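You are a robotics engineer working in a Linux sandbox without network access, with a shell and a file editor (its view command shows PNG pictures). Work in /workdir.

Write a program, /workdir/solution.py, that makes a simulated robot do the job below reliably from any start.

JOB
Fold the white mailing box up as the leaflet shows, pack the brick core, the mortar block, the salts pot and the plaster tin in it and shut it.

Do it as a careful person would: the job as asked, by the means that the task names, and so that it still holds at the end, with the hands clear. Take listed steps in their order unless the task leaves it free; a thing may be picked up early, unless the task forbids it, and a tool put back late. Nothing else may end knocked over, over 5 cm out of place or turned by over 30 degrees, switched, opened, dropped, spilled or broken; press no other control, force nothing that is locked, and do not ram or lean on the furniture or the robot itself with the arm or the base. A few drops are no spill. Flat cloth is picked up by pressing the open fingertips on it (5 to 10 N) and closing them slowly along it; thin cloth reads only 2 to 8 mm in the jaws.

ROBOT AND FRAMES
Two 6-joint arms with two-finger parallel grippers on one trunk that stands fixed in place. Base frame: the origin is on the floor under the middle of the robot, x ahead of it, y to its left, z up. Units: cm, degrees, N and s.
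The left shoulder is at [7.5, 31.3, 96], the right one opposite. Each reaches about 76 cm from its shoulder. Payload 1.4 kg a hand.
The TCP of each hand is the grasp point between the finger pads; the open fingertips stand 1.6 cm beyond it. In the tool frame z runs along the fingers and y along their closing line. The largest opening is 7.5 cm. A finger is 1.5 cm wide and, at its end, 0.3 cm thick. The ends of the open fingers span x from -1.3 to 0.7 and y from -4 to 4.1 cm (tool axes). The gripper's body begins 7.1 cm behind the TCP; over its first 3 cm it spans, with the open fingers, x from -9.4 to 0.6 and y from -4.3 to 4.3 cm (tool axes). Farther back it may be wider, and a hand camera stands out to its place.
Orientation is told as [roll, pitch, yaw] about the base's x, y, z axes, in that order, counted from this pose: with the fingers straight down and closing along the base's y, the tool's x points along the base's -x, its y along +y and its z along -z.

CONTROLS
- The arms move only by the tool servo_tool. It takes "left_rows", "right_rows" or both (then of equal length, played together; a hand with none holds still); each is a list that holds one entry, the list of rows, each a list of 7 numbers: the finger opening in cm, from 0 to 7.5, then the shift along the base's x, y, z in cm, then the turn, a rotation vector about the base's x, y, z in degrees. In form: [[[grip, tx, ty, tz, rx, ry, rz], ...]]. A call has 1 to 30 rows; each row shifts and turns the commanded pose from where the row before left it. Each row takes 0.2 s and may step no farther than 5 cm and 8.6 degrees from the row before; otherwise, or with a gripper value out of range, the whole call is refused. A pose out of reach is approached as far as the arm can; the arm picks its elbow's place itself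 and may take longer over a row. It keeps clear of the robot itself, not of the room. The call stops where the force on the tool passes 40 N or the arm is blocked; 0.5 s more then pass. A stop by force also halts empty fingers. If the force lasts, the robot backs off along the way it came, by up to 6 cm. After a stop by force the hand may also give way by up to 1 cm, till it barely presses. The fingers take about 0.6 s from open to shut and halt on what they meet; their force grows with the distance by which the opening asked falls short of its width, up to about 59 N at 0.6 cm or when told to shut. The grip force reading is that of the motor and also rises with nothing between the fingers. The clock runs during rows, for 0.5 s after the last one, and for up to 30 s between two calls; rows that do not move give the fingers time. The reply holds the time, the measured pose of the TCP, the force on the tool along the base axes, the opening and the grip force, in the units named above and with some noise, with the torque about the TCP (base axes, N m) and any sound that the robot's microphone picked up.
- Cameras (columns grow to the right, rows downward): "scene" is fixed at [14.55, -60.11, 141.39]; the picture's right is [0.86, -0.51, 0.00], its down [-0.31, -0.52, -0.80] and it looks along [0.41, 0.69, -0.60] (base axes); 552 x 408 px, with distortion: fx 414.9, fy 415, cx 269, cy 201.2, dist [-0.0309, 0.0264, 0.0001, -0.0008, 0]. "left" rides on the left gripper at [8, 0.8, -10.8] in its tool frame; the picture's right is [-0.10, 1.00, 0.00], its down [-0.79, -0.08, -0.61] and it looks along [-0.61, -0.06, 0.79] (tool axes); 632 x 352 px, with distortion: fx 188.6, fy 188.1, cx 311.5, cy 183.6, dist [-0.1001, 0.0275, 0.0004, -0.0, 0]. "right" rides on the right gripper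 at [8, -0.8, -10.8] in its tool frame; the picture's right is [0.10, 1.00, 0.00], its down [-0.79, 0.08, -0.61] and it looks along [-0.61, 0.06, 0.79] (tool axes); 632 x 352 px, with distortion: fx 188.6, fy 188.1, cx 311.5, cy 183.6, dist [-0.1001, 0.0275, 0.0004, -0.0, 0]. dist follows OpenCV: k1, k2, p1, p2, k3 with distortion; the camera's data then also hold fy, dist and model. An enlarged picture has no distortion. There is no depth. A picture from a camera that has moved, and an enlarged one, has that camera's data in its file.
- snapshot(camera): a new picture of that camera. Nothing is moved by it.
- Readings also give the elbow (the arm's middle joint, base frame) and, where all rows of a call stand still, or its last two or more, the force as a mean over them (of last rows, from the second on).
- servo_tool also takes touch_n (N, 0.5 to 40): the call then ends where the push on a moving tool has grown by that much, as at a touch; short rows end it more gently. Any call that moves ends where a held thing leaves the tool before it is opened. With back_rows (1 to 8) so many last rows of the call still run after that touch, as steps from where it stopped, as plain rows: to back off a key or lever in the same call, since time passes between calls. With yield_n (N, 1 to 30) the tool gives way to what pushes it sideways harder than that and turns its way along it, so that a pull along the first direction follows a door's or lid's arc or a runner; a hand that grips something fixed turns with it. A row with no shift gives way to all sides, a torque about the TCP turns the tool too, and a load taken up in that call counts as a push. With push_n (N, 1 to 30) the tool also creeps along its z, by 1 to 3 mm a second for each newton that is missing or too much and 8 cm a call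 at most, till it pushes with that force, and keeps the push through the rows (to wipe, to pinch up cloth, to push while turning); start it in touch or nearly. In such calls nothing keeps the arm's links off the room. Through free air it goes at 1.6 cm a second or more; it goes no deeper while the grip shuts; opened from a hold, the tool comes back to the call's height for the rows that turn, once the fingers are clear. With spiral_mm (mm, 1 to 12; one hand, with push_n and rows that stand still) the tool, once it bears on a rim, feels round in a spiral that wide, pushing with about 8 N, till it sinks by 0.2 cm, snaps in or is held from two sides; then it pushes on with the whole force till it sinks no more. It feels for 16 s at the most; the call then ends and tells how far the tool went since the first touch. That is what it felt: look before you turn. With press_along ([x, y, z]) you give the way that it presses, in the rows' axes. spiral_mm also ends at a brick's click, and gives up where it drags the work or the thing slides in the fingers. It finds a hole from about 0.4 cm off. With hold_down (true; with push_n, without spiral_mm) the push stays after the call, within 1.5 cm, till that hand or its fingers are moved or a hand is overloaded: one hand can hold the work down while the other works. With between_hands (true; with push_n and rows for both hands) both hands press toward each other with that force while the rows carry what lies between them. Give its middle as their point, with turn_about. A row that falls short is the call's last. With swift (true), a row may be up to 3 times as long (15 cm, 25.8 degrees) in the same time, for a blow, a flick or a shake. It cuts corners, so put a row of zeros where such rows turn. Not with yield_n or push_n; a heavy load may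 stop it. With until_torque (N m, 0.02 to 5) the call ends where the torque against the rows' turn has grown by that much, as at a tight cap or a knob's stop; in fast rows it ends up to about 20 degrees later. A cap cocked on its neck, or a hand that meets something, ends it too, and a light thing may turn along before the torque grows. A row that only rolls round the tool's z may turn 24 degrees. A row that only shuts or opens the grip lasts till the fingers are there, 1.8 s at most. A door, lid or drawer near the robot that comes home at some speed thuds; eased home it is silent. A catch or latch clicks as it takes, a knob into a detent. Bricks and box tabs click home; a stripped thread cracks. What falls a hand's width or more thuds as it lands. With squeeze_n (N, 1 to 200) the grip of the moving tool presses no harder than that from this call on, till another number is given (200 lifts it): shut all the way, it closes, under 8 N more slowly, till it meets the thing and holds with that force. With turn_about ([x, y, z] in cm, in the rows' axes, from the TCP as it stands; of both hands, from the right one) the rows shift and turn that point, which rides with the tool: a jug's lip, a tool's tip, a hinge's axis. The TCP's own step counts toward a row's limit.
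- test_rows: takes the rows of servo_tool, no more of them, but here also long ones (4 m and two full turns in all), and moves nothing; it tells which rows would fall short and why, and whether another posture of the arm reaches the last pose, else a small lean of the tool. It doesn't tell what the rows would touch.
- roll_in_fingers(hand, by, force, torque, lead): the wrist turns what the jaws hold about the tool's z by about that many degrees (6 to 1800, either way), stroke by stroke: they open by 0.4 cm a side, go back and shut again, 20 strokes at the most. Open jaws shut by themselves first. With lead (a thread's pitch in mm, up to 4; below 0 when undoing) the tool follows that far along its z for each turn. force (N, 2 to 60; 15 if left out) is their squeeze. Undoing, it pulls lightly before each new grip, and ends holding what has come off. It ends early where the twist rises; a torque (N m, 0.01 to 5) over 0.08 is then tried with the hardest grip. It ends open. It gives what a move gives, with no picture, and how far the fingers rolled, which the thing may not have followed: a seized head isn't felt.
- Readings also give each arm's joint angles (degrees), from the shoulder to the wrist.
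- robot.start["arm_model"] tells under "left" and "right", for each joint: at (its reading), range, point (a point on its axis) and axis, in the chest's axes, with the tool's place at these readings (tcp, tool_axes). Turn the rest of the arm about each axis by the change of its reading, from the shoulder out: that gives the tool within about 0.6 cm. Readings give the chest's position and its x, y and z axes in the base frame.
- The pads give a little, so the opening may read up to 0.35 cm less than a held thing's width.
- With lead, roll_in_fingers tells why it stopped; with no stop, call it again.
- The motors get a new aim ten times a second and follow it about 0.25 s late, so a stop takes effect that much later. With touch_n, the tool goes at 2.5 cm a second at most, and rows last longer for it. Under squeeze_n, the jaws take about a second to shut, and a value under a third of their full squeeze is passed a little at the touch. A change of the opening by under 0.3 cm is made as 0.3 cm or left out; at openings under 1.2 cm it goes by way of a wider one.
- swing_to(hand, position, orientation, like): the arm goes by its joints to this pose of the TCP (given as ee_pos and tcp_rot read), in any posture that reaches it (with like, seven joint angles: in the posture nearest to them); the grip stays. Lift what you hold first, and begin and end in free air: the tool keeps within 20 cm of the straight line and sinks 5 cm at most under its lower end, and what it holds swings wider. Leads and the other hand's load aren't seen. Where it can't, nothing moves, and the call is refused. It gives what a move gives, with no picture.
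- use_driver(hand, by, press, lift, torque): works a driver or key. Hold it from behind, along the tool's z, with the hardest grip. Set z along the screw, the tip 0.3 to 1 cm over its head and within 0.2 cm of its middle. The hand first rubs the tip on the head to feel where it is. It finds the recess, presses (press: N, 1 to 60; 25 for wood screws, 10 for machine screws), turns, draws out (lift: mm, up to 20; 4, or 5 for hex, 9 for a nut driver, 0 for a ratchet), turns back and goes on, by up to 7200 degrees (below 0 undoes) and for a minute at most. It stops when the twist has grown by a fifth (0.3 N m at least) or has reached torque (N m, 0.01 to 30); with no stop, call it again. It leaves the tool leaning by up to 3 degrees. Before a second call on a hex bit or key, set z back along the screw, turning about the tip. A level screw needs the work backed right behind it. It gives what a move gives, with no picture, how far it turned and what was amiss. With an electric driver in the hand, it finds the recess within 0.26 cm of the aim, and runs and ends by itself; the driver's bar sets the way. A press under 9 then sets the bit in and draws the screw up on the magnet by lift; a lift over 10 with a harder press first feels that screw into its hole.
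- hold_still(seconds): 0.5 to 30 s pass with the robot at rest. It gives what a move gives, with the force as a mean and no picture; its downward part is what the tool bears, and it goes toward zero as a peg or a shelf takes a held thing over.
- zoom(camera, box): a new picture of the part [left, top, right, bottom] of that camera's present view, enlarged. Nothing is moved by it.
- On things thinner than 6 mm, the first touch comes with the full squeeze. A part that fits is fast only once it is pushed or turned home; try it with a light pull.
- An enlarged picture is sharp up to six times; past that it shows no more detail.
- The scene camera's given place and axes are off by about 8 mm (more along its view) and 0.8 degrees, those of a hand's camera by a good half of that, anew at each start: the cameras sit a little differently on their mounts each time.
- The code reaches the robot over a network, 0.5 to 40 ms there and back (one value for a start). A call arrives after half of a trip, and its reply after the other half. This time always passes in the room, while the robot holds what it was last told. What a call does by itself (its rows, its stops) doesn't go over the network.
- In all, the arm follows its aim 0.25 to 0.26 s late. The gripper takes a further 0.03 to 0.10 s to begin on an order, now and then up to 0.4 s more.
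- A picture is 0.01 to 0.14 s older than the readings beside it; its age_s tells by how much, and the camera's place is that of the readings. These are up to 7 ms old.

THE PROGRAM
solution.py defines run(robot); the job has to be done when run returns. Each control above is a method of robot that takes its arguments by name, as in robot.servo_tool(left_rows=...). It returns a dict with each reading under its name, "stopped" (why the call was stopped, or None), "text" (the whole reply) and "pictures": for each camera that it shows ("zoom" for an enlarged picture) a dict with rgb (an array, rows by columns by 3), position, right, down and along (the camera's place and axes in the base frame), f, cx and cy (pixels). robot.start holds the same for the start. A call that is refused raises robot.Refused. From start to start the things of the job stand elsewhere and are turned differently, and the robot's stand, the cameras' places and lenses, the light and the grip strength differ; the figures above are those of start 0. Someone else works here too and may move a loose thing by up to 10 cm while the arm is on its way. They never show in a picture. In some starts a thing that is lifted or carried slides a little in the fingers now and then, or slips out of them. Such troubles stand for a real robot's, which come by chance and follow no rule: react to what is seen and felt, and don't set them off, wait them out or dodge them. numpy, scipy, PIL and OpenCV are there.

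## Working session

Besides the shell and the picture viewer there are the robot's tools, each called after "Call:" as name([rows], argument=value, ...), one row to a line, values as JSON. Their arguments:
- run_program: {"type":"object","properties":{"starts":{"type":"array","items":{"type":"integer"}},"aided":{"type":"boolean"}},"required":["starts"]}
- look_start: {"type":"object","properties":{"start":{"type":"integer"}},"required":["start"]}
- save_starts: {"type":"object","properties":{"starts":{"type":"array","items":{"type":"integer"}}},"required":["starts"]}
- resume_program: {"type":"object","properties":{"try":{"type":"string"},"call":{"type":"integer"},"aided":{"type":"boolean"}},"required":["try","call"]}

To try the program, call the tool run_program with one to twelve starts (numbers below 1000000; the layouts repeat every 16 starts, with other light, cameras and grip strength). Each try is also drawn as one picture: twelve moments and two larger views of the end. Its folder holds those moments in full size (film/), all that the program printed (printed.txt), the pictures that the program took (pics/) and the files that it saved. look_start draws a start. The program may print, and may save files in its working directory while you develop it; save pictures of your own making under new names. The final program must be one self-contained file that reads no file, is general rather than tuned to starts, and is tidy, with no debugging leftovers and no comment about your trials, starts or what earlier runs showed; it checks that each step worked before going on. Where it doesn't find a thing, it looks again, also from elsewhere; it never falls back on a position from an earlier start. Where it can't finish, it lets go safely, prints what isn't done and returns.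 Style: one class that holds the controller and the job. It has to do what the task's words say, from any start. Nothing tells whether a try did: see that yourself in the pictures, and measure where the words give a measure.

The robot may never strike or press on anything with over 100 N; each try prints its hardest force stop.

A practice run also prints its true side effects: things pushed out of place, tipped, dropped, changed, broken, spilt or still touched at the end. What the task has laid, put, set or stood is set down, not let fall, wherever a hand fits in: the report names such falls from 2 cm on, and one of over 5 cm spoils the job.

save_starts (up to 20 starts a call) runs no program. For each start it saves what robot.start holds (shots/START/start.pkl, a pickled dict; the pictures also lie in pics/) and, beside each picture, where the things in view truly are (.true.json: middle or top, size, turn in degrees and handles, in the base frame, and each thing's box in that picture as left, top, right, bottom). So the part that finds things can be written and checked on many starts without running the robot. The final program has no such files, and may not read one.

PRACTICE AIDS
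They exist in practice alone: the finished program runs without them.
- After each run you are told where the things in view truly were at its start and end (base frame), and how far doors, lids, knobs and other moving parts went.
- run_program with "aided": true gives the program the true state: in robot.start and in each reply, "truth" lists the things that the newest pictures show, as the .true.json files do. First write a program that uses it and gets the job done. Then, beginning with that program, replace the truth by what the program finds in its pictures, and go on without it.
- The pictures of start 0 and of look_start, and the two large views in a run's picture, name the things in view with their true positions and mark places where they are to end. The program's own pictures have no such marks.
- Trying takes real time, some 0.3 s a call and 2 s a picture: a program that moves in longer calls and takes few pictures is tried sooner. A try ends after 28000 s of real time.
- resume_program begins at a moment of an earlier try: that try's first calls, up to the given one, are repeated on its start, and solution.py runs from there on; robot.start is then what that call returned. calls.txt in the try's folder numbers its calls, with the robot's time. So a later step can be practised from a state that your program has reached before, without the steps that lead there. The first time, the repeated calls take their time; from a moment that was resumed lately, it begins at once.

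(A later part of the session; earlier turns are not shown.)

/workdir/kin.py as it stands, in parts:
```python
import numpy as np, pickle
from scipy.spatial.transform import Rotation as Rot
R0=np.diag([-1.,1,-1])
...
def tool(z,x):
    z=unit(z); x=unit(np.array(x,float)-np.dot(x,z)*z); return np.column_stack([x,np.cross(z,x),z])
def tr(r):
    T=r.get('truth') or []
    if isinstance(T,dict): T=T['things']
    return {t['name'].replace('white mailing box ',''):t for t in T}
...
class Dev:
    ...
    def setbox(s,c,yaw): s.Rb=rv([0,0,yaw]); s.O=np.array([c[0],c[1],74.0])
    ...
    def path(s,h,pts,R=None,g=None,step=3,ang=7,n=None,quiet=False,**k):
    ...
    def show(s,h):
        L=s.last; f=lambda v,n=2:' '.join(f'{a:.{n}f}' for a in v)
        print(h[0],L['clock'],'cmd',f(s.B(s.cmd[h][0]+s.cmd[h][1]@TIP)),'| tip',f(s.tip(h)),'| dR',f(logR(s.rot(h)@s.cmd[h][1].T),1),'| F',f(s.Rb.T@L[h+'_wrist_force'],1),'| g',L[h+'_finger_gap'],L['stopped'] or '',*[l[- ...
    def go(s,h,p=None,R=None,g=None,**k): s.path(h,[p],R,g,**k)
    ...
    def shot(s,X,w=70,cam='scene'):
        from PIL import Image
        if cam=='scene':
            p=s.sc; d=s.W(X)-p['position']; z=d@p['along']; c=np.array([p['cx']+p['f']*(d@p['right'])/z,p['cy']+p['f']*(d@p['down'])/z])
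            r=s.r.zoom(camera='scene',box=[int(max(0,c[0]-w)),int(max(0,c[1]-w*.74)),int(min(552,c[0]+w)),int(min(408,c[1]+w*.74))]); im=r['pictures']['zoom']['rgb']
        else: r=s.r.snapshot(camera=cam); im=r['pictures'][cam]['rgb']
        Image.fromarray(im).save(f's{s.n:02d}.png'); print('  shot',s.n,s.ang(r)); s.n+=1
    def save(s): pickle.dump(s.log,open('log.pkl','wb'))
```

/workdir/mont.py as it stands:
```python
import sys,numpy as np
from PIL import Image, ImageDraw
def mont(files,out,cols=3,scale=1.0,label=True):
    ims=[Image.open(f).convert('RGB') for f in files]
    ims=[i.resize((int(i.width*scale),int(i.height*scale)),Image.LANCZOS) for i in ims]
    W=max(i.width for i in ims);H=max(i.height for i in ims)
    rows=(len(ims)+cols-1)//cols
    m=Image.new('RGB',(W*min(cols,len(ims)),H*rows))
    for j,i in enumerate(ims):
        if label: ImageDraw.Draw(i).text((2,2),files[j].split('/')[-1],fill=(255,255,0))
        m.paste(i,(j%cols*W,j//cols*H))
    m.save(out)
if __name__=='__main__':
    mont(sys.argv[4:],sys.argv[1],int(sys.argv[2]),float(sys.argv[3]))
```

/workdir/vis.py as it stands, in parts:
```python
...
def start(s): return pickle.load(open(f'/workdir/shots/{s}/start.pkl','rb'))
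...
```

Call:
run_program(starts=[8], aided=true)

```text
start 8: the program ran to its end; ended at 37 s after 30 calls; force stops 0; side effects: lab box back is still touched; picture: runs/005_start8/film.png
truly, at the start (base frame, cm): white mailing box middle [34.5, -4.3, 74.1], turned -4.0 degrees; brick core middle [30.4, 44.7, 75.4], turned -50.0 degrees; white mailing box inside top [34.6, -4.1, 74.3], turned -4.0 degrees; mortar block middle [28.7, 33.0, 75.4], turned -94.0 degrees; salts pot middle [45.8, -27.7, 75.5], turned -62.0 degrees; plaster tin middle [36.7, -35.8, 75.3], turned -37.0 degrees; white mailing box front wall middle [33.8, -14.7, 74.1], turned to -0.0 degrees (shut 90.0, open 0.0); white mailing box lid middle [36.1, 16.0, 74.1], turned to 0.0 degrees (shut 90.0, open 0.0); white mailing box wall top middle [33.5, -17.8, 74.1], turned to -0.0 degrees (shut 90.0, open 0.0); white mailing box back wall middle [35.3, 6.1, 74.1], turned to -0.0 degrees (shut 90.0, open 0.0); white mailing box left lid wing middle [24.4, 17.2, 74.1], turned to 0.0 degrees (shut 90.0, open 0.0); white mailing box inner wall middle [33.3, -20.8, 74.1], turned to -0.0 degrees (shut 90.0, open 0.0); white mailing box left front ear middle [20.9, -13.6, 74.1], turned to -0.0 degrees (shut 90.0, open 0.0); white mailing box left back ear middle [22.5, 6.9, 74.1], turned to 0.0 degrees (shut 90.0, open 0.0); white mailing box left side middle [21.7, -3.3, 74.1], turned to 0.0 degrees (shut 90.0, open 0.0); white mailing box lid flap middle [36.8, 25.4, 74.1], turned to 0.0 degrees (shut 90.0, open 0.0)
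truly, at the end (base frame, cm): white mailing box middle [34.5, -4.6, 74.1], turned -5.0 degrees; brick core middle [30.4, 44.7, 75.4], turned -50.0 degrees; white mailing box inside top [34.5, -4.4, 74.3], turned -5.0 degrees; mortar block middle [28.7, 33.0, 75.4], turned -94.0 degrees; salts pot middle [45.8, -27.7, 75.5], turned -62.0 degrees; plaster tin middle [36.7, -35.8, 75.3], turned -37.0 degrees; white mailing box back wall middle [35.3, 5.8, 74.1], turned to 0.0 degrees (shut 90.0, open 0.0); white mailing box lid middle [36.2, 15.7, 74.1], turned to -0.0 degrees (shut 90.0, open 0.0); white mailing box right back ear middle [48.2, 4.6, 74.2], turned to 0.0 degrees (shut 90.0, open 0.0); white mailing box left back ear middle [22.5, 6.8, 74.2], turned to 0.0 degrees (shut 90.0, open 0.0); white mailing box right side middle [47.3, -5.7, 74.2], turned to 0.5 degrees (shut 90.0, open 0.0); white mailing box right front ear middle [46.4, -15.9, 74.2], turned to 0.0 degrees (shut 90.0, open 0.0); white mailing box left side middle [21.6, -3.4, 74.2], turned to 0.0 degrees (shut 90.0, open 0.0); white mailing box right lid wing middle [48.0, 15.0, 74.2], turned to 0.0 degrees (shut 90.0, open 0.0); white mailing box left lid wing middle [24.5, 17.0, 74.2], turned to 0.0 degrees (shut 90.0, open 0.0); white mailing box front wall middle [33.6, -14.9, 74.2], turned to -0.0 degrees (shut 90.0, open 0.0)
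truly, parts that move: white mailing box front wall turns from 90 (shut) to 0 (open) degrees: -0 at the start, -0 to -0 on the way, -0 at the end; white mailing box lid turns from 90 (shut) to 0 (open) degrees: 0 at the start, 0 to 0 on the way, -0 at the end; white mailing box wall top turns from 90 (shut) to 0 (open) degrees: -0 at the start, -0 to -0 on the way, 0 at the end; white mailing box back wall turns from 90 (shut) to 0 (open) degrees: -0 at the start, -0 to -0 on the way, 0 at the end; white mailing box left lid wing turns from 90 (shut) to 0 (open) degrees: 0 at the start, 0 to 0 on the way, 0 at the end; white mailing box inner wall turns from 90 (shut) to 0 (open) degrees: -0 at the start, -0 to -0 on the way, 0 at the end; white mailing box left front ear turns from 90 (shut) to 0 (open) degrees: -0 at the start, -0 to -0 on the way, -0 at the end; white mailing box left back ear turns from 90 (shut) to 0 (open) degrees: 0 at the start, 0 to 0 on the way, 0 at the end
6.00 -3.00 -0.70 | tip 17.46 -2.63 -0.18 | dR 0.5 -3.0 0.0 | F 6.9 3.2 0.2 | g 0.0  >> box [ 0.  -0.1  0.1] -4.0 0 
r 11.6 cmd 15.50 -3.00 -0.70 | tip 17.20 -2.72 -0.19 | dR 0.6 -3.2 -0.1 | F 10.1 3.0 -1.7 | g 0.0  >> box [ 0.  -0.1  0.1] -4.0 0 
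r 12.5 cmd 15.00 -3.00 -0.70 | tip 16.76 -2.78 -0.21 | dR 0.7 -3.2 -0.3 | F 9.3 3.1 -0.8 | g 0.0  >> box [ 0.  -0.1  0.1] -4.0 0 
  shot 1 >> box [ 0.  -0.1  0.1] -4.0 0 
r 13.6 cmd 15.20 -3.00 0.00 | tip 16.44 -2.92 -0.19 | dR 0.5 -2.5 -0.3 | F 2.7 0.3 -1.3 | g 0.0  >> box [ 0.  -0.1  0.1] -4.0 0 
r 14.5 cmd 15.13 -3.00 0.76 | tip 15.66 -3.30 0.29 | dR -0.4 -0.6 -0.4 | F 5.4 0.7 -1.6 | g 0.0  >> box [-0.1 -0.1  0.1] -5.0 0 
  shot 2 >> box [-0.1 -0.1  0.1] -5.0 0 
r 15.6 cmd 14.93 -3.00 1.50 | tip 15.18 -3.31 0.82 | dR -0.5 -0.2 -0.2 | F 6.1 -0.3 -1.4 | g 0.0  >> box [-0.1 -0.1  0.1] -5.0 0 
r 16.5 cmd 14.61 -3.00 2.20 | tip 14.86 -3.26 1.63 | dR -0.5 -0.1 -0.1 | F 4.5 1.3 -1.6 | g 0.0  >> box [ 0.  -0.1  0.1] -5.0 0 
  shot 3 >> box [ 0.  -0.1  0.1] -5.0 0 
r 17.8 cmd 13.91 -3.00 3.11 | tip 14.23 -3.24 2.49 | dR -0.4 -0.2 -0.1 | F 5.0 1.4 -0.4 | g 0.0  >> box [ 0.  -0.2  0.1] -5.0 0 
r 18.9 cmd 13.00 -3.00 3.81 | tip 13.07 -3.44 3.16 | dR -0.6 0.4 -0.1 | F 5.9 1.0 -1.6 | g 0.0  >> box [ 0.  -0.2  0.1] -5.0 0 
r 20.2 cmd 11.56 -3.00 4.33 | tip 11.53 -3.25 3.83 | dR -0.4 0.6 0.0 | F 6.4 1.3 -1.1 | g 0.0  >> box [ 0.  -0.2  0.1] -5.0 0 
r 21.5 cmd 10.04 -3.00 4.33 | tip 9.95 -3.24 3.84 | dR -0.2 0.8 0.0 | F 7.3 1.5 -2.2 | g 0.0  >> box [ 0.  -0.2  0.1] -5.0 0 
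r 22.8 cmd 8.60 -3.00 3.81 | tip 8.49 -3.12 3.40 | dR -0.0 0.8 0.1 | F 5.4 0.9 -1.7 | g 0.0  >> box [ 0.  -0.2  0.1] -5.0 0 
  shot 4 >> box [ 0.  -0.2  0.1] -5.0 0 
r 24.1 cmd 7.69 -3.00 3.11 | tip 7.67 -3.09 2.67 | dR 0.1 0.7 0.1 | F 6.7 2.6 -2.6 | g 0.0  >> box [ 0.  -0.2  0.1] -5.0 0 
r 25.2 cmd 6.99 -3.00 2.20 | tip 6.96 -3.16 1.92 | dR 0.1 0.7 0.1 | F 4.1 0.1 -0.2 | g 0.0  >> box [ 0.  -0.2  0.1] -5.0 0 
r 26.6 cmd 10.00 -3.00 12.00 | tip 9.55 -2.94 11.08 | dR -0.4 1.2 0.1 | F -4.4 -0.3 -2.6 | g 0.0  >> box [ 0.  -0.2  0.1] -5.0 0 
r 30.1 cmd 10.00 -3.00 12.00 | tip 9.58 -2.98 11.18 | dR -0.4 1.2 0.0 | F -0.9 0.7 -1.8 | g 0.0  >> box [ 0.  -0.2  0.1] -5.0 0 
r 33.6 cmd 10.00 -3.00 12.00 | tip 9.62 -2.98 11.22 | dR -0.4 1.1 0.0 | F -0.6 0.5 -1.7 | g 0.0  >> box [ 0.  -0.2  0.1] -5.0 0 
r 37.1 cmd 10.00 -3.00 12.00 | tip 9.67 -2.97 11.26 | dR -0.3 1.0 0.0 | F -0.5 -0.3 -2.9 | g 0.0  >> box [ 0.  -0.3  0.1] -5.0 0 
  shot 5 >> box [ 0.  -0.3  0.1] -5.0 0
```

```bash
cd /workdir; D=runs/005_start8; head -9 $D/printed.txt | cut -c1-200; python3 mont.py /tmp/a.png 3 1 $D/s00.png $D/s01.png $D/s02.png
```

```text
l 1.4 cmd 0.00 10.00 12.00 | tip 0.13 9.89 12.69 | dR 0.1 -0.7 0.4 | F 2.0 -2.0 2.3 | g 0.0  >> box [0.  0.  0.1] -4.0 0 
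r 3.3 cmd 12.00 -3.00 10.00 | tip 11.32 -3.16 10.05 | dR -0.6 0.1 -0.0 | F -5.8 -2.1 0.8 | g 0.0  >> box [0.  0.  0.1] -4.0 0 
r 4.6 cmd 17.50 -3.00 2.00 | tip 16.90 -3.02 2.35 | dR -0.7 0.7 -0.1 | F -8.3 -2.8 1.2 | g 0.0  >> box [0.  0.  0.1] -4.0 0 
l 7.3 cmd 0.00 6.50 -2.00 | tip 0.26 6.30 0.33 | dR -1.9 0.4 0.2 | F -3.3 4.4 10.8 | g 0.0  >> box [0.  0.  0.1] -4.0 0 
r 8.4 cmd 17.50 -3.00 -0.70 | tip 17.59 -2.81 -0.02 | dR -0.5 -0.4 -0.1 | F -2.4 -0.5 1.6 | g 0.0  >> box [0.  0.  0.1] -4.0 0 
  shot 0 >> box [0.  0.  0.1] -4.0 0 
r 9.7 cmd 16.50 -3.00 -0.70 | tip 17.56 -2.74 -0.17 | dR 0.2 -2.1 -0.0 | F 7.5 2.1 0.6 | g 0.0  >> box [0.  0.  0.1] -4.0 0 
r 10.6 cmd 16.00 -3.00 -0.70 | tip 17.46 -2.63 -0.18 | dR 0.5 -3.0 0.0 | F 6.9 3.2 0.2 | g 0.0  >> box [ 0.  -0.1  0.1] -4.0 0 
r 11.6 cmd 15.50 -3.00 -0.70 | tip 17.20 -2.72 -0.19 | dR 0.6 -3.2 -0.1 | F 10.1 3.0 -1.7 | g 0.0  >> box [ 0.  -0.1  0.1] -4.0 0 
```

View /tmp/a.png

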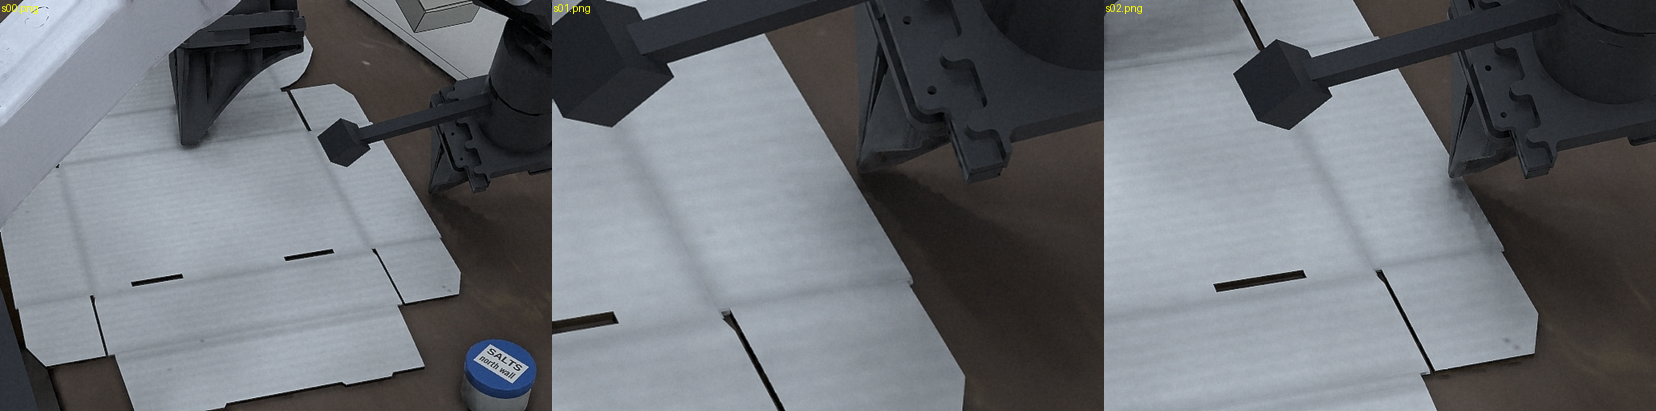

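```bash
cd /workdir; cat > exp.py <<'EOF'
import os,time
def run(robot):
    print(os.getcwd(),time.time())
    V=int(os.getcwd().split('start')[-1])//16 if 'start' in os.getcwd() else int(robot.start['pictures']['scene']['rgb'].sum())%3
    print('V',V)
    D=Dev(robot); b=tr(robot.start)['white mailing box']; D.setbox(b['centre'],b['yaw'])
    RL=tool([0,-.45,-1],[-1,0,0])
    RR,off=[(tool([0,.45,-1],[-1,0,0]),.65),(tool([-.25,.6,-1],[-1,0,0]),.65),(tool([-.15,.3,-1],[0,-1,0]),.2)][V]
    D.go('left',[0,10,12],RL,0)
    D.go('right',[12,-3,10],RR,0)
    D.go('right',[17.5,-3,2])
    D.path('left',[[0,6.5,2],[0,6.7,-2.5]],step=1.5)
    D.go('right',[17,-3,-.5],step=1)
    D.shot([12,0,0],90)
    for u in (15,14,13): D.go('right',[u+off,-3,-.3],step=.4)
    D.shot([15,-3,0],40)
    for a in (10,20,30,45,60,80,100,120,135,150):
        r=3 if a<50 else 4.2; t=np.radians(a)
        D.go('right',[10.15+r*np.cos(t)+off,-3,4.4*np.sin(t)],step=.5)
        if a in(20,120): D.shot([12,-3,0],60)
    D.go('right',[10,-3,12])
    for i in range(2):
        D.last=robot.hold_still(seconds=3); D.show('right')
    D.shot([5,0,0],110); D.save(); print(time.time())
EOF
cat kin.py exp.py > solution.py
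```

```text
(no output)
```

Call:
run_program(starts=[8,24,40], aided=true)

```text
start 8: the program ran to its end; ended at 32 s after 26 calls; force stops 0; side effects: lab box back is still touched; picture: runs/006_start8/film.png
truly, at the start (base frame, cm): white mailing box middle [34.5, -4.3, 74.1], turned -4.0 degrees; brick core middle [30.4, 44.7, 75.4], turned -50.0 degrees; white mailing box inside top [34.6, -4.1, 74.3], turned -4.0 degrees; mortar block middle [28.7, 33.0, 75.4], turned -94.0 degrees; salts pot middle [45.8, -27.7, 75.5], turned -62.0 degrees; plaster tin middle [36.7, -35.8, 75.3], turned -37.0 degrees; white mailing box front wall middle [33.8, -14.7, 74.1], turned to -0.0 degrees (shut 90.0, open 0.0); white mailing box lid middle [36.1, 16.0, 74.1], turned to 0.0 degrees (shut 90.0, open 0.0); white mailing box wall top middle [33.5, -17.8, 74.1], turned to -0.0 degrees (shut 90.0, open 0.0); white mailing box back wall middle [35.3, 6.1, 74.1], turned to -0.0 degrees (shut 90.0, open 0.0); white mailing box left lid wing middle [24.4, 17.2, 74.1], turned to 0.0 degrees (shut 90.0, open 0.0); white mailing box inner wall middle [33.3, -20.8, 74.1], turned to -0.0 degrees (shut 90.0, open 0.0); white mailing box left front ear middle [20.9, -13.6, 74.1], turned to -0.0 degrees (shut 90.0, open 0.0); white mailing box left back ear middle [22.5, 6.9, 74.1], turned to 0.0 degrees (shut 90.0, open 0.0); white mailing box left side middle [21.7, -3.3, 74.1], turned to 0.0 degrees (shut 90.0, open 0.0); white mailing box lid flap middle [36.8, 25.4, 74.1], turned to 0.0 degrees (shut 90.0, open 0.0)
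truly, at the end (base frame, cm): white mailing box middle [34.1, -4.7, 74.2], turned -6.0 degrees; brick core middle [30.4, 44.7, 75.4], turned -50.0 degrees; white mailing box inside top [34.1, -4.5, 74.3], turned -6.0 degrees; mortar block middle [28.7, 33.0, 75.4], turned -94.0 degrees; salts pot middle [45.8, -27.7, 75.5], turned -62.0 degrees; plaster tin middle [36.7, -35.8, 75.3], turned -37.0 degrees; white mailing box back wall middle [35.2, 5.6, 74.1], turned to 0.3 degrees (shut 90.0, open 0.0); white mailing box lid middle [36.3, 15.5, 74.1], turned to -0.0 degrees (shut 90.0, open 0.0); white mailing box right back ear middle [48.0, 4.0, 74.2], turned to 0.8 degrees (shut 90.0, open 0.0); white mailing box right side middle [46.9, -6.2, 74.2], turned to 0.2 degrees (shut 90.0, open 0.0); white mailing box left back ear middle [22.4, 6.9, 74.2], turned to 0.8 degrees (shut 90.0, open 0.0); white mailing box right front ear middle [45.7, -16.3, 74.2], turned to -0.1 degrees (shut 90.0, open 0.0); white mailing box left side middle [21.2, -3.3, 74.2], turned to -0.0 degrees (shut 90.0, open 0.0); white mailing box right lid wing middle [48.1, 14.5, 74.2], turned to 0.0 degrees (shut 90.0, open 0.0); white mailing box left lid wing middle [24.7, 17.1, 74.2], turned to 0.0 degrees (shut 90.0, open 0.0); white mailing box front wall middle [32.9, -15.1, 74.2], turned to -0.6 degrees (shut 90.0, open 0.0)
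truly, parts that move: white mailing box front wall turns from 90 (shut) to 0 (open) degrees: -0 at the start, -0.6 to -0 on the way, -0.6 at the end; white mailing box lid turns from 90 (shut) to 0 (open) degrees: 0 at the start, 0 to 0 on the way, -0 at the end; white mailing box wall top turns from 90 (shut) to 0 (open) degrees: -0 at the start, -0.1 to -0 on the way, -0.1 at the end; white mailing box back wall turns from 90 (shut) to 0 (open) degrees: -0 at the start, -0 to 4.9 on the way, 0.3 at the end; white mailing box left lid wing turns from 90 (shut) to 0 (open) degrees: 0 at the start, 0 to 0 on the way, 0 at the end; white mailing box inner wall turns from 90 (shut) to 0 (open) degrees: -0 at the start, -0.1 to -0 on the way, -0.1 at the end; white mailing box left front ear turns from 90 (shut) to 0 (open) degrees: -0 at the start, -0 to -0 on the way, -0 at the end; white mailing box left back ear turns from 90 (shut) to 0 (open) degrees: 0 at the start, 0 to 4.6 on the way, 0.8 at the end
0  >> box [0.  0.  0.1] -4.0 0 
  shot 0 >> box [0.  0.  0.1] -4.0 0 
r 10.3 cmd 15.65 -3.00 -0.30 | tip 16.77 -2.82 -0.04 | dR 0.1 -2.2 0.1 | F 12.0 4.2 -2.5 | g 0.0  >> box [0.  0.  0.1] -4.0 0 
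r 11.4 cmd 14.65 -3.00 -0.30 | tip 16.40 -2.91 -0.10 | dR 0.4 -3.2 -0.2 | F 8.5 2.5 -0.3 | g 0.0  >> box [0.  0.  0.1] -4.0 0 
r 12.6 cmd 13.65 -3.00 -0.30 | tip 16.17 -3.11 -0.12 | dR 0.3 -4.7 -0.6 | F 12.0 2.0 -2.3 | g 0.0  >> box [-0.1 -0.1  0.1] -5.0 0 
  shot 1 >> box [-0.1 -0.1  0.1] -5.0 0 
r 13.9 cmd 13.75 -3.00 0.76 | tip 15.95 -3.39 0.16 | dR -0.4 -4.2 -0.7 | F 7.1 0.7 -2.9 | g 0.0  >> box [-0.2 -0.2  0.2] -5.0 0 rs=2
r 14.8 cmd 13.62 -3.00 1.50 | tip 15.82 -3.50 0.84 | dR -0.7 -4.0 -0.7 | F 7.9 1.4 -3.9 | g 0.0  >> box [-0.3 -0.2  0.5] -6.0 2 bw=2 rs=5 rbe=2 lbe=2
  shot 2 >> box [-0.3 -0.2  0.5] -6.0 2 bw=2 rs=5 rbe=2 lbe=2
r 15.9 cmd 13.40 -3.00 2.20 | tip 15.65 -3.61 1.51 | dR -0.9 -4.2 -0.7 | F 5.4 -0.6 -1.6 | g 0.0  >> box [-0.4 -0.3  0.8] -6.0 5 bw=5 rs=7 rbe=4 lbe=5
r 17.0 cmd 12.92 -3.00 3.11 | tip 13.23 -3.27 2.32 | dR -1.1 -0.4 0.2 | F 6.2 2.2 -1.5 | g 0.0  >> box [-0.5 -0.3  0.2] -6.0 0 rbe=1 lbe=1
r 17.9 cmd 12.90 -3.00 3.81 | tip 12.89 -3.40 2.99 | dR -1.2 0.2 0.2 | F 2.0 0.1 -2.3 | g 0.0  >> box [-0.4 -0.3  0.2] -6.0 0 rbe=1 lbe=1
r 19.0 cmd 11.53 -3.00 4.33 | tip 11.52 -3.50 3.65 | dR -1.2 0.6 0.0 | F 5.9 1.4 -1.2 | g 0.0  >> box [-0.4 -0.4  0.2] -6.0 0 rbe=1 lbe=1
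r 20.1 cmd 10.07 -3.00 4.33 | tip 10.10 -3.58 3.70 | dR -1.1 0.6 0.0 | F 5.5 1.6 -1.4 | g 0.0  >> box [-0.4 -0.4  0.2] -6.0 0 rbe=1 lbe=1
r 21.3 cmd 8.70 -3.00 3.81 | tip 8.72 -3.51 3.24 | dR -1.0 0.7 0.0 | F 5.0 0.5 -1.9 | g 0.0  >> box [-0.4 -0.4  0.2] -6.0 0 rbe=1 lbe=1
  shot 3 >> box [-0.4 -0.4  0.2] -6.0 0 rbe=1 lbe=1
r 22.6 cmd 7.83 -3.00 3.11 | tip 7.70 -3.51 2.59 | dR -0.9 0.7 0.0 | F 5.7 0.9 -1.5 | g 0.0  >> box [-0.4 -0.4  0.2] -6.0 0 rbe=1 lbe=1
r 23.7 cmd 7.16 -3.00 2.20 | tip 7.18 -3.38 1.93 | dR -0.6 0.2 -0.1 | F 6.8 1.1 -2.3 | g 0.0  >> box [-0.4 -0.4  0.2] -6.0 0 rbe=1 lbe=1
r 25.0 cmd 10.00 -3.00 12.00 | tip 9.60 -3.17 10.75 | dR -1.0 1.1 -0.1 | F -0.9 -0.5 -3.5 | g 0.0  >> box [-0.4 -0.4  0.2] -6.0 0 rbe=1 lbe=1
r 28.5 cmd 10.00 -3.00 12.00 | tip 9.64 -3.19 10.78 | dR -1.0 1.0 -0.1 | F -0.7 0.4 -2.3 | g 0.0  >> box [-0.4 -0.4  0.2] -6.0 0 rbe=1 lbe=1
r 32.0 cmd 10.00 -3.00 12.00 | tip 9.70 -3.19 10.83 | dR -1.0 1.0 -0.1 | F -0.1 0.4 -2.1 | g 0.0  >> box [-0.4 -0.4  0.2] -6.0 0 rbe=1 lbe=1
  shot 4 >> box [-0.4 -0.4  0.2] -6.0 0 rbe=1 lbe=1
1798590417.088505

start 24: the program ran to its end; ended at 31 s after 26 calls; force stops 0; side effects: lab box back is still touched; picture: runs/006_start24/film.png
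truly, at the start (base frame, cm): white mailing box middle [34.5, -4.3, 74.1], turned -4.0 degrees; brick core middle [30.4, 44.7, 75.4], turned -50.0 degrees; white mailing box inside top [34.6, -4.1, 74.3], turned -4.0 degrees; mortar block middle [28.7, 33.0, 75.4], turned -94.0 degrees; salts pot middle [45.8, -27.7, 75.5], turned -62.0 degrees; plaster tin middle [36.7, -35.8, 75.3], turned -37.0 degrees; white mailing box front wall middle [33.8, -14.7, 74.1], turned to -0.0 degrees (shut 90.0, open 0.0); white mailing box lid middle [36.1, 16.0, 74.1], turned to 0.0 degrees (shut 90.0, open 0.0); white mailing box back wall middle [35.3, 6.1, 74.1], turned to -0.0 degrees (shut 90.0, open 0.0); white mailing box wall top middle [33.5, -17.8, 74.1], turned to -0.0 degrees (shut 90.0, open 0.0); white mailing box left lid wing middle [24.4, 17.2, 74.1], turned to 0.0 degrees (shut 90.0, open 0.0); white mailing box left back ear middle [22.5, 6.9, 74.1], turned to 0.0 degrees (shut 90.0, open 0.0); white mailing box left front ear middle [20.9, -13.6, 74.1], turned to -0.0 degrees (shut 90.0, open 0.0); white mailing box inner wall middle [33.3, -20.8, 74.1], turned to -0.0 degrees (shut 90.0, open 0.0); white mailing box left side middle [21.7, -3.3, 74.1], turned to 0.0 degrees (shut 90.0, open 0.0); white mailing box lid flap middle [36.8, 25.4, 74.1], turned to 0.0 degrees (shut 90.0, open 0.0)
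truly, at the end (base frame, cm): white mailing box middle [34.6, -4.5, 74.1], turned -4.0 degrees; brick core middle [30.4, 44.7, 75.4], turned -50.0 degrees; white mailing box inside top [34.6, -4.3, 74.3], turned -4.0 degrees; mortar block middle [28.7, 33.0, 75.4], turned -94.0 degrees; salts pot middle [45.8, -27.7, 75.5], turned -62.0 degrees; plaster tin middle [36.7, -35.8, 75.3], turned -37.0 degrees; white mailing box back wall middle [35.4, 5.9, 74.1], turned to 0.0 degrees (shut 90.0, open 0.0); white mailing box lid middle [36.1, 15.8, 74.1], turned to -0.0 degrees (shut 90.0, open 0.0); white mailing box right back ear middle [48.2, 4.8, 74.2], turned to 0.0 degrees (shut 90.0, open 0.0); white mailing box left back ear middle [22.5, 6.7, 74.1], turned to 0.0 degrees (shut 90.0, open 0.0); white mailing box right side middle [47.4, -5.5, 74.2], turned to 0.0 degrees (shut 90.0, open 0.0); white mailing box left side middle [21.7, -3.5, 74.2], turned to 0.0 degrees (shut 90.0, open 0.0); white mailing box right lid wing middle [47.9, 15.2, 74.2], turned to 0.0 degrees (shut 90.0, open 0.0); white mailing box right front ear middle [46.6, -15.7, 74.2], turned to 0.0 degrees (shut 90.0, open 0.0); white mailing box left lid wing middle [24.4, 17.0, 74.2], turned to 0.0 degrees (shut 90.0, open 0.0); white mailing box front wall middle [33.8, -14.9, 74.2], turned to -0.0 degrees (shut 90.0, open 0.0)
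truly, parts that move: white mailing box front wall turns from 90 (shut) to 0 (open) degrees: -0 at the start, -0 to -0 on the way, -0 at the end; white mailing box lid turns from 90 (shut) to 0 (open) degrees: 0 at the start, 0 to 0 on the way, -0 at the end; white mailing box back wall turns from 90 (shut) to 0 (open) degrees: -0 at the start, -0 to -0 on the way, 0 at the end; white mailing box wall top turns from 90 (shut) to 0 (open) degrees: -0 at the start, -0 to -0 on the way, -0 at the end; white mailing box left lid wing turns from 90 (shut) to 0 (open) degrees: 0 at the start, 0 to 0 on the way, 0 at the end; white mailing box left back ear turns from 90 (shut) to 0 (open) degrees: 0 at the start, 0 to 0 on the way, 0 at the end; white mailing box left front ear turns from 90 (shut) to 0 (open) degrees: -0 at the start, -0 to -0 on the way, -0 at the end; white mailing box inner wall turns from 90 (shut) to 0 (open) degrees: -0 at the start, -0 to -0 on the way, 0 at the end
 cmd 17.00 -3.00 -0.50 | tip 15.66 -3.03 2.30 | dR -0.1 -1.8 0.2 | F -1.2 -0.3 0.5 | g 0.0  >> box [0.1 0.  0.1] -4.0 0 
  shot 0 >> box [0.1 0.  0.1] -4.0 0 
  !! IK right [17.  -3.8  0.9] [13. 91. 14. 79. 33. 13.] -5.3
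  !! IK right [16.7 -3.8  0.9] [13. 91. 14. 79. 33. 13.] -2.6
r 9.8 cmd 15.65 -3.00 -0.30 | tip 15.24 -2.78 3.24 | dR 2.3 -3.1 -0.7 | F 10.0 1.1 0.2 | g 0.0  >> box [0.  0.  0.1] -4.0 0 
r 10.9 cmd 14.65 -3.00 -0.30 | tip 12.64 -3.43 1.63 | dR 0.6 1.0 -0.5 | F 0.0 -1.5 -1.2 | g 0.0  >> box [ 0.  -0.1  0.1] -4.0 0 
r 12.1 cmd 13.65 -3.00 -0.30 | tip 11.81 -3.09 1.81 | dR 0.7 0.4 -0.2 | F 7.3 1.9 -1.5 | g 0.0  >> box [ 0.  -0.1  0.1] -4.0 0 
  shot 1 >> box [ 0.  -0.1  0.1] -4.0 0 
r 13.3 cmd 13.75 -3.00 0.76 | tip 11.53 -3.15 2.24 | dR 0.4 1.4 -0.2 | F -1.1 -0.2 -2.4 | g 0.0  >> box [ 0.  -0.1  0.1] -4.0 0 
r 14.2 cmd 13.62 -3.00 1.50 | tip 11.80 -3.04 3.30 | dR 0.6 0.4 -0.2 | F 4.8 1.2 -1.9 | g 0.0  >> box [ 0.  -0.1  0.1] -4.0 0 
  shot 2 >> box [ 0.  -0.1  0.1] -4.0 0 
r 15.3 cmd 13.40 -3.00 2.20 | tip 11.73 -3.05 3.99 | dR 0.8 0.1 -0.2 | F 6.0 1.2 -1.4 | g 0.0  >> box [ 0.  -0.1  0.1] -4.0 0 
r 16.4 cmd 12.92 -3.00 3.11 | tip 11.23 -3.13 4.89 | dR 0.6 0.3 -0.2 | F 6.1 0.7 -1.3 | g 0.0  >> box [ 0.  -0.1  0.1] -4.0 0 
r 17.3 cmd 12.90 -3.00 3.81 | tip 11.09 -3.13 5.58 | dR 0.6 0.4 -0.2 | F 2.7 -0.1 -0.6 | g 0.0  >> box [ 0.  -0.1  0.1] -4.0 0 
r 18.4 cmd 11.53 -3.00 4.33 | tip 9.68 -3.21 6.30 | dR 0.5 0.7 -0.2 | F 7.8 1.1 -0.5 | g 0.0  >> box [ 0.  -0.1  0.1] -4.0 0 
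r 19.5 cmd 10.07 -3.00 4.33 | tip 8.23 -3.16 6.40 | dR 0.5 0.7 -0.2 | F 8.0 1.3 -0.9 | g 0.0  >> box [ 0.  -0.1  0.1] -4.0 0 
r 20.6 cmd 8.70 -3.00 3.81 | tip 6.84 -3.20 5.93 | dR 0.4 0.8 -0.2 | F 7.2 0.3 -1.8 | g 0.0  >> box [ 0.  -0.1  0.1] -4.0 0 
  shot 3 >> box [ 0.  -0.1  0.1] -4.0 0 
r 21.9 cmd 7.83 -3.00 3.11 | tip 5.96 -3.25 5.19 | dR 0.4 0.8 -0.2 | F 5.9 0.7 -1.4 | g 0.0  >> box [ 0.  -0.1  0.1] -4.0 0 
r 23.0 cmd 7.16 -3.00 2.20 | tip 5.27 -3.20 4.28 | dR 0.4 0.8 -0.2 | F 6.1 0.0 -2.1 | g 0.0  >> box [ 0.  -0.1  0.1] -4.0 0 
r 24.3 cmd 10.00 -3.00 12.00 | tip 7.96 -2.85 13.72 | dR 0.2 1.5 -0.0 | F -2.6 0.8 -3.7 | g 0.0  >> box [ 0.1 -0.1  0.1] -4.0 0 
r 27.8 cmd 10.00 -3.00 12.00 | tip 7.98 -2.87 13.81 | dR 0.3 1.4 -0.1 | F -1.0 1.1 -2.4 | g 0.0  >> box [ 0.1 -0.2  0.1] -4.0 0 
r 31.3 cmd 10.00 -3.00 12.00 | tip 8.01 -2.88 13.84 | dR 0.3 1.3 -0.1 | F -0.6 0.3 -1.6 | g 0.0  >> box [ 0.1 -0.2  0.1] -4.0 0 
  shot 4 >> box [ 0.1 -0.2  0.1] -4.0 0 
1798590415.8078346

start 40: the program ran to its end; ended at 34 s after 26 calls; force stops 0; side effects: lab box back is still touched; picture: runs/006_start40/film.png
truly, at the start (base frame, cm): white mailing box middle [34.5, -4.3, 74.1], turned -4.0 degrees; brick core middle [30.4, 44.7, 75.4], turned -50.0 degrees; white mailing box inside top [34.6, -4.1, 74.3], turned -4.0 degrees; mortar block middle [28.7, 33.0, 75.4], turned -94.0 degrees; salts pot middle [45.8, -27.7, 75.5], turned -62.0 degrees; plaster tin middle [36.7, -35.8, 75.3], turned -37.0 degrees; white mailing box front wall middle [33.8, -14.7, 74.1], turned to -0.0 degrees (shut 90.0, open 0.0); white mailing box wall top middle [33.5, -17.8, 74.1], turned to -0.0 degrees (shut 90.0, open 0.0); white mailing box lid middle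 [36.1, 16.0, 74.1], turned to 0.0 degrees (shut 90.0, open 0.0); white mailing box left lid wing middle [24.4, 17.2, 74.1], turned to 0.0 degrees (shut 90.0, open 0.0); white mailing box inner wall middle [33.3, -20.8, 74.1], turned to -0.0 degrees (shut 90.0, open 0.0); white mailing box left front ear middle [20.9, -13.6, 74.1], turned to -0.0 degrees (shut 90.0, open 0.0); white mailing box back wall middle [35.3, 6.1, 74.1], turned to -0.0 degrees (shut 90.0, open 0.0); white mailing box left back ear middle [22.5, 6.9, 74.1], turned to 0.0 degrees (shut 90.0, open 0.0); white mailing box left side middle [21.7, -3.3, 74.1], turned to 0.0 degrees (shut 90.0, open 0.0); white mailing box lid flap middle [36.8, 25.4, 74.1], turned to 0.0 degrees (shut 90.0, open 0.0)
truly, at the end (base frame, cm): white mailing box middle [34.0, -4.7, 74.2], turned -7.0 degrees; brick core middle [30.4, 44.7, 75.4], turned -50.0 degrees; white mailing box inside top [34.0, -4.6, 74.3], turned -7.0 degrees; mortar block middle [28.7, 33.0, 75.4], turned -94.0 degrees; salts pot middle [45.8, -27.7, 75.5], turned -62.0 degrees; plaster tin middle [36.7, -35.8, 75.3], turned -37.0 degrees; white mailing box back wall middle [35.2, 5.6, 74.1], turned to 0.0 degrees (shut 90.0, open 0.0); white mailing box lid middle [36.3, 15.5, 74.1], turned to -0.0 degrees (shut 90.0, open 0.0); white mailing box right back ear middle [48.0, 3.9, 74.2], turned to 0.6 degrees (shut 90.0, open 0.0); white mailing box right side middle [46.8, -6.2, 74.2], turned to 0.0 degrees (shut 90.0, open 0.0); white mailing box left back ear middle [22.3, 7.0, 74.2], turned to 0.6 degrees (shut 90.0, open 0.0); white mailing box right front ear middle [45.6, -16.4, 74.2], turned to -0.0 degrees (shut 90.0, open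 0.0); white mailing box left side middle [21.1, -3.2, 74.2], turned to 0.0 degrees (shut 90.0, open 0.0); white mailing box right lid wing middle [48.1, 14.4, 74.2], turned to 0.0 degrees (shut 90.0, open 0.0); white mailing box left lid wing middle [24.7, 17.2, 74.2], turned to 0.0 degrees (shut 90.0, open 0.0); white mailing box front wall middle [32.7, -15.1, 74.2], turned to -0.0 degrees (shut 90.0, open 0.0)
truly, parts that move: white mailing box front wall turns from 90 (shut) to 0 (open) degrees: -0 at the start, -0 to -0 on the way, -0 at the end; white mailing box wall top turns from 90 (shut) to 0 (open) degrees: -0 at the start, -0 to -0 on the way, 0 at the end; white mailing box lid turns from 90 (shut) to 0 (open) degrees: 0 at the start, 0 to 0 on the way, -0 at the end; white mailing box left lid wing turns from 90 (shut) to 0 (open) degrees: 0 at the start, 0 to 0 on the way, 0 at the end; white mailing box inner wall turns from 90 (shut) to 0 (open) degrees: -0 at the start, -0 to -0 on the way, 0 at the end; white mailing box left front ear turns from 90 (shut) to 0 (open) degrees: -0 at the start, -0 to -0 on the way, -0 at the end; white mailing box back wall turns from 90 (shut) to 0 (open) degrees: -0 at the start, -0 to 7.1 on the way, 0 at the end; white mailing box left back ear turns from 90 (shut) to 0 (open) degrees: 0 at the start, 0 to 6.7 on the way, 0.6 at the end
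x [0.  0.  0.1] -4.0 0 
r 10.3 cmd 17.00 -3.00 -0.50 | tip 17.57 -2.81 0.74 | dR 0.2 -1.7 0.0 | F 2.8 0.8 2.6 | g 0.0  >> box [0.  0.  0.1] -4.0 0 
  shot 0 >> box [0.  0.  0.1] -4.0 0 
r 12.0 cmd 15.20 -3.00 -0.30 | tip 16.92 -2.89 0.19 | dR 0.8 -3.3 0.1 | F 12.8 4.1 0.6 | g 0.0  >> box [0.  0.  0.1] -4.0 0 
r 13.2 cmd 14.20 -3.00 -0.30 | tip 16.41 -2.91 0.14 | dR 0.7 -4.3 -0.2 | F 8.1 1.9 0.4 | g 0.0  >> box [ 0.  -0.1  0.1] -4.0 0 
r 14.3 cmd 13.20 -3.00 -0.30 | tip 15.88 -2.97 0.09 | dR 0.9 -5.0 -0.2 | F 9.2 1.4 0.6 | g 0.0  >> box [ 0.  -0.1  0.1] -4.0 0 
  shot 1 >> box [ 0.  -0.1  0.1] -4.0 0 
r 15.6 cmd 13.30 -3.00 0.76 | tip 15.62 -3.28 0.20 | dR 0.1 -4.5 -0.2 | F 6.7 -0.0 -2.5 | g 0.0  >> box [-0.2 -0.1  0.2] -5.0 0 
r 16.6 cmd 13.17 -3.00 1.50 | tip 15.50 -3.39 0.75 | dR -0.1 -4.3 -0.2 | F 5.0 -0.7 -4.0 | g 0.0  >> box [-0.2 -0.2  0.3] -5.0 1 bw=1 rs=4 rbe=1 lbe=1
  shot 2 >> box [-0.2 -0.2  0.3] -5.0 1 bw=1 rs=4 rbe=1 lbe=1
r 17.7 cmd 12.95 -3.00 2.20 | tip 15.40 -3.44 1.53 | dR -0.1 -4.4 -0.2 | F 9.4 2.2 -2.3 | g 0.0  >> box [-0.3 -0.2  0.7] -6.0 4 bw=4 rs=6 rbe=4 lbe=4
r 18.9 cmd 12.47 -3.00 3.11 | tip 15.12 -3.62 2.31 | dR -0.2 -4.7 -0.2 | F 10.1 1.0 -3.3 | g 0.0  >> box [-0.5 -0.3  1.1] -6.0 7 bw=7 rs=8 rbe=6 lbe=7
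r 19.8 cmd 12.45 -3.00 3.81 | tip 12.88 -3.38 3.13 | dR -0.7 -0.7 0.2 | F 4.6 1.4 -0.9 | g 0.0  >> box [-0.5 -0.4  0.2] -7.0 0 
r 20.9 cmd 11.08 -3.00 4.33 | tip 11.20 -3.58 3.76 | dR -1.0 0.1 -0.1 | F 6.8 2.3 -1.8 | g 0.0  >> box [-0.5 -0.4  0.2] -7.0 0 
r 22.1 cmd 9.62 -3.00 4.33 | tip 9.76 -3.54 3.85 | dR -1.0 0.2 -0.1 | F 5.8 3.2 -0.6 | g 0.0  >> box [-0.5 -0.4  0.2] -7.0 0 
r 23.2 cmd 8.25 -3.00 3.81 | tip 8.33 -3.59 3.33 | dR -1.0 0.2 -0.1 | F 5.7 3.3 -1.7 | g 0.0  >> box [-0.5 -0.4  0.2] -7.0 0 
  shot 3 >> box [-0.5 -0.4  0.2] -7.0 0 
r 24.5 cmd 7.38 -3.00 3.11 | tip 7.43 -3.55 2.59 | dR -1.0 0.2 -0.2 | F 5.7 1.3 0.2 | g 0.0  >> box [-0.5 -0.4  0.2] -7.0 0 
r 25.7 cmd 6.71 -3.00 2.20 | tip 6.82 -3.48 1.83 | dR -0.9 0.1 -0.1 | F 4.7 1.7 -1.7 | g 0.0  >> box [-0.5 -0.4  0.2] -7.0 0 
r 27.0 cmd 10.00 -3.00 12.00 | tip 9.65 -3.25 11.21 | dR -1.1 0.5 -0.1 | F 0.7 1.2 -3.0 | g 0.0  >> box [-0.5 -0.4  0.2] -7.0 0 
r 30.5 cmd 10.00 -3.00 12.00 | tip 9.66 -3.26 11.25 | dR -1.1 0.5 -0.1 | F -1.9 0.1 -1.4 | g 0.0  >> box [-0.5 -0.4  0.2] -7.0 0 
r 34.1 cmd 10.00 -3.00 12.00 | tip 9.70 -3.26 11.31 | dR -1.1 0.4 -0.1 | F -1.2 0.2 -2.5 | g 0.0  >> box [-0.5 -0.4  0.2] -7.0 0 
  shot 4 >> box [-0.5 -0.4  0.2] -7.0 0 
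1798590419.5979736
```

```bash
cd /workdir; ls runs
```

```text
002_start8
003_start8
004_start8
005_start8
006_start24
006_start40
006_start8
```

```bash
cd /workdir
python3 - <<'EOF'
s=open('kin.py').read()
s=s.replace("import numpy as np, pickle\n","import numpy as np, pickle, os, builtins\ndef print(*a):\n    with open('log.txt','a') as f: builtins.print(*a,file=f)\ndef variant():\n    return int(os.getcwd().split('start')[-1].split('_')[0])//16\n") if 'builtins' not in s else s
s=s.replace("from scipy.spatial","if 'runs' not in os.getcwd(): print=builtins.print\nfrom scipy.spatial",1) if "print=builtins" not in s else s
open('kin.py','w').write(s)
EOF
head -1 runs/006_start8/printed.txt
cat > exp.py <<'EOF'
def run(robot):
    V=variant()
    D=Dev(robot); b=tr(robot.start)['white mailing box']; D.setbox(b['centre'],b['yaw'])
    D.go('left',[0,25,18],None,0)
    U=np.array([1.,0,0]);Z=np.array([0,0,1.]);h='right'
    def pose(a,g,u=9.3,z=0.3):
        t=np.radians(a); y=np.cos(t)*U+np.sin(t)*Z
        return np.array([u,-1,z])+g/2*y, tool(np.sin(t)*U-np.cos(t)*Z,[0,-1,0])
    def mv(L,**k):
        P=[pose(*l) for l in L]; D.path(h,[p for p,_ in P],[r for _,r in P],[l[1] for l in L],**k)
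    sq=[6,10,16][V]; zz=[-1.5,-1.5,-2.5][V]
    mv([(0,7.5,8,9)]); mv([(-2,7.5,9.3,2)]); mv([(-2,7.5,9.3,zz)],step=1)
    D.shot([10,0,3],75)
    mv([(-2,5.5,9.8,zz)],n=4,squeeze_n=sq)
    for a in (8,16,24,32,40,50):
        mv([(a,5.3,9.8,zz)],n=2)
        if a in(16,40): D.shot([10,0,3],75)
    mv([(50,7.5,9.3,zz)],n=2)
    mv([(0,7.5,9.3,zz)])
    D.shot([10,0,3],75)
    mv([(0,g,9.3,zz) for g in (6,5,4,3,2)],n=1)
    mv([(0,7.5,9.3,zz)],n=3)
    for a in (15,30,45,55):
        mv([(a*min(1,(7.5-g)/5),g,9.5,zz) for g in (6,5,4,3,2,1.5,0)],n=2)
        if a==45: D.shot([10,0,3],75)
        mv([(a*min(1,(7.5-g)/5),g,9.3,zz) for g in (2,4,6,7.5)],n=2)
    mv([(0,7.5,8,10)])
    for i in range(3):
        D.last=robot.hold_still(seconds=5); D.show('right')
    D.shot([5,0,0],110); D.save()
EOF
cat kin.py exp.py > solution.py
```

```text
/workdir/runs/006_start8 1798590367.1381686
```

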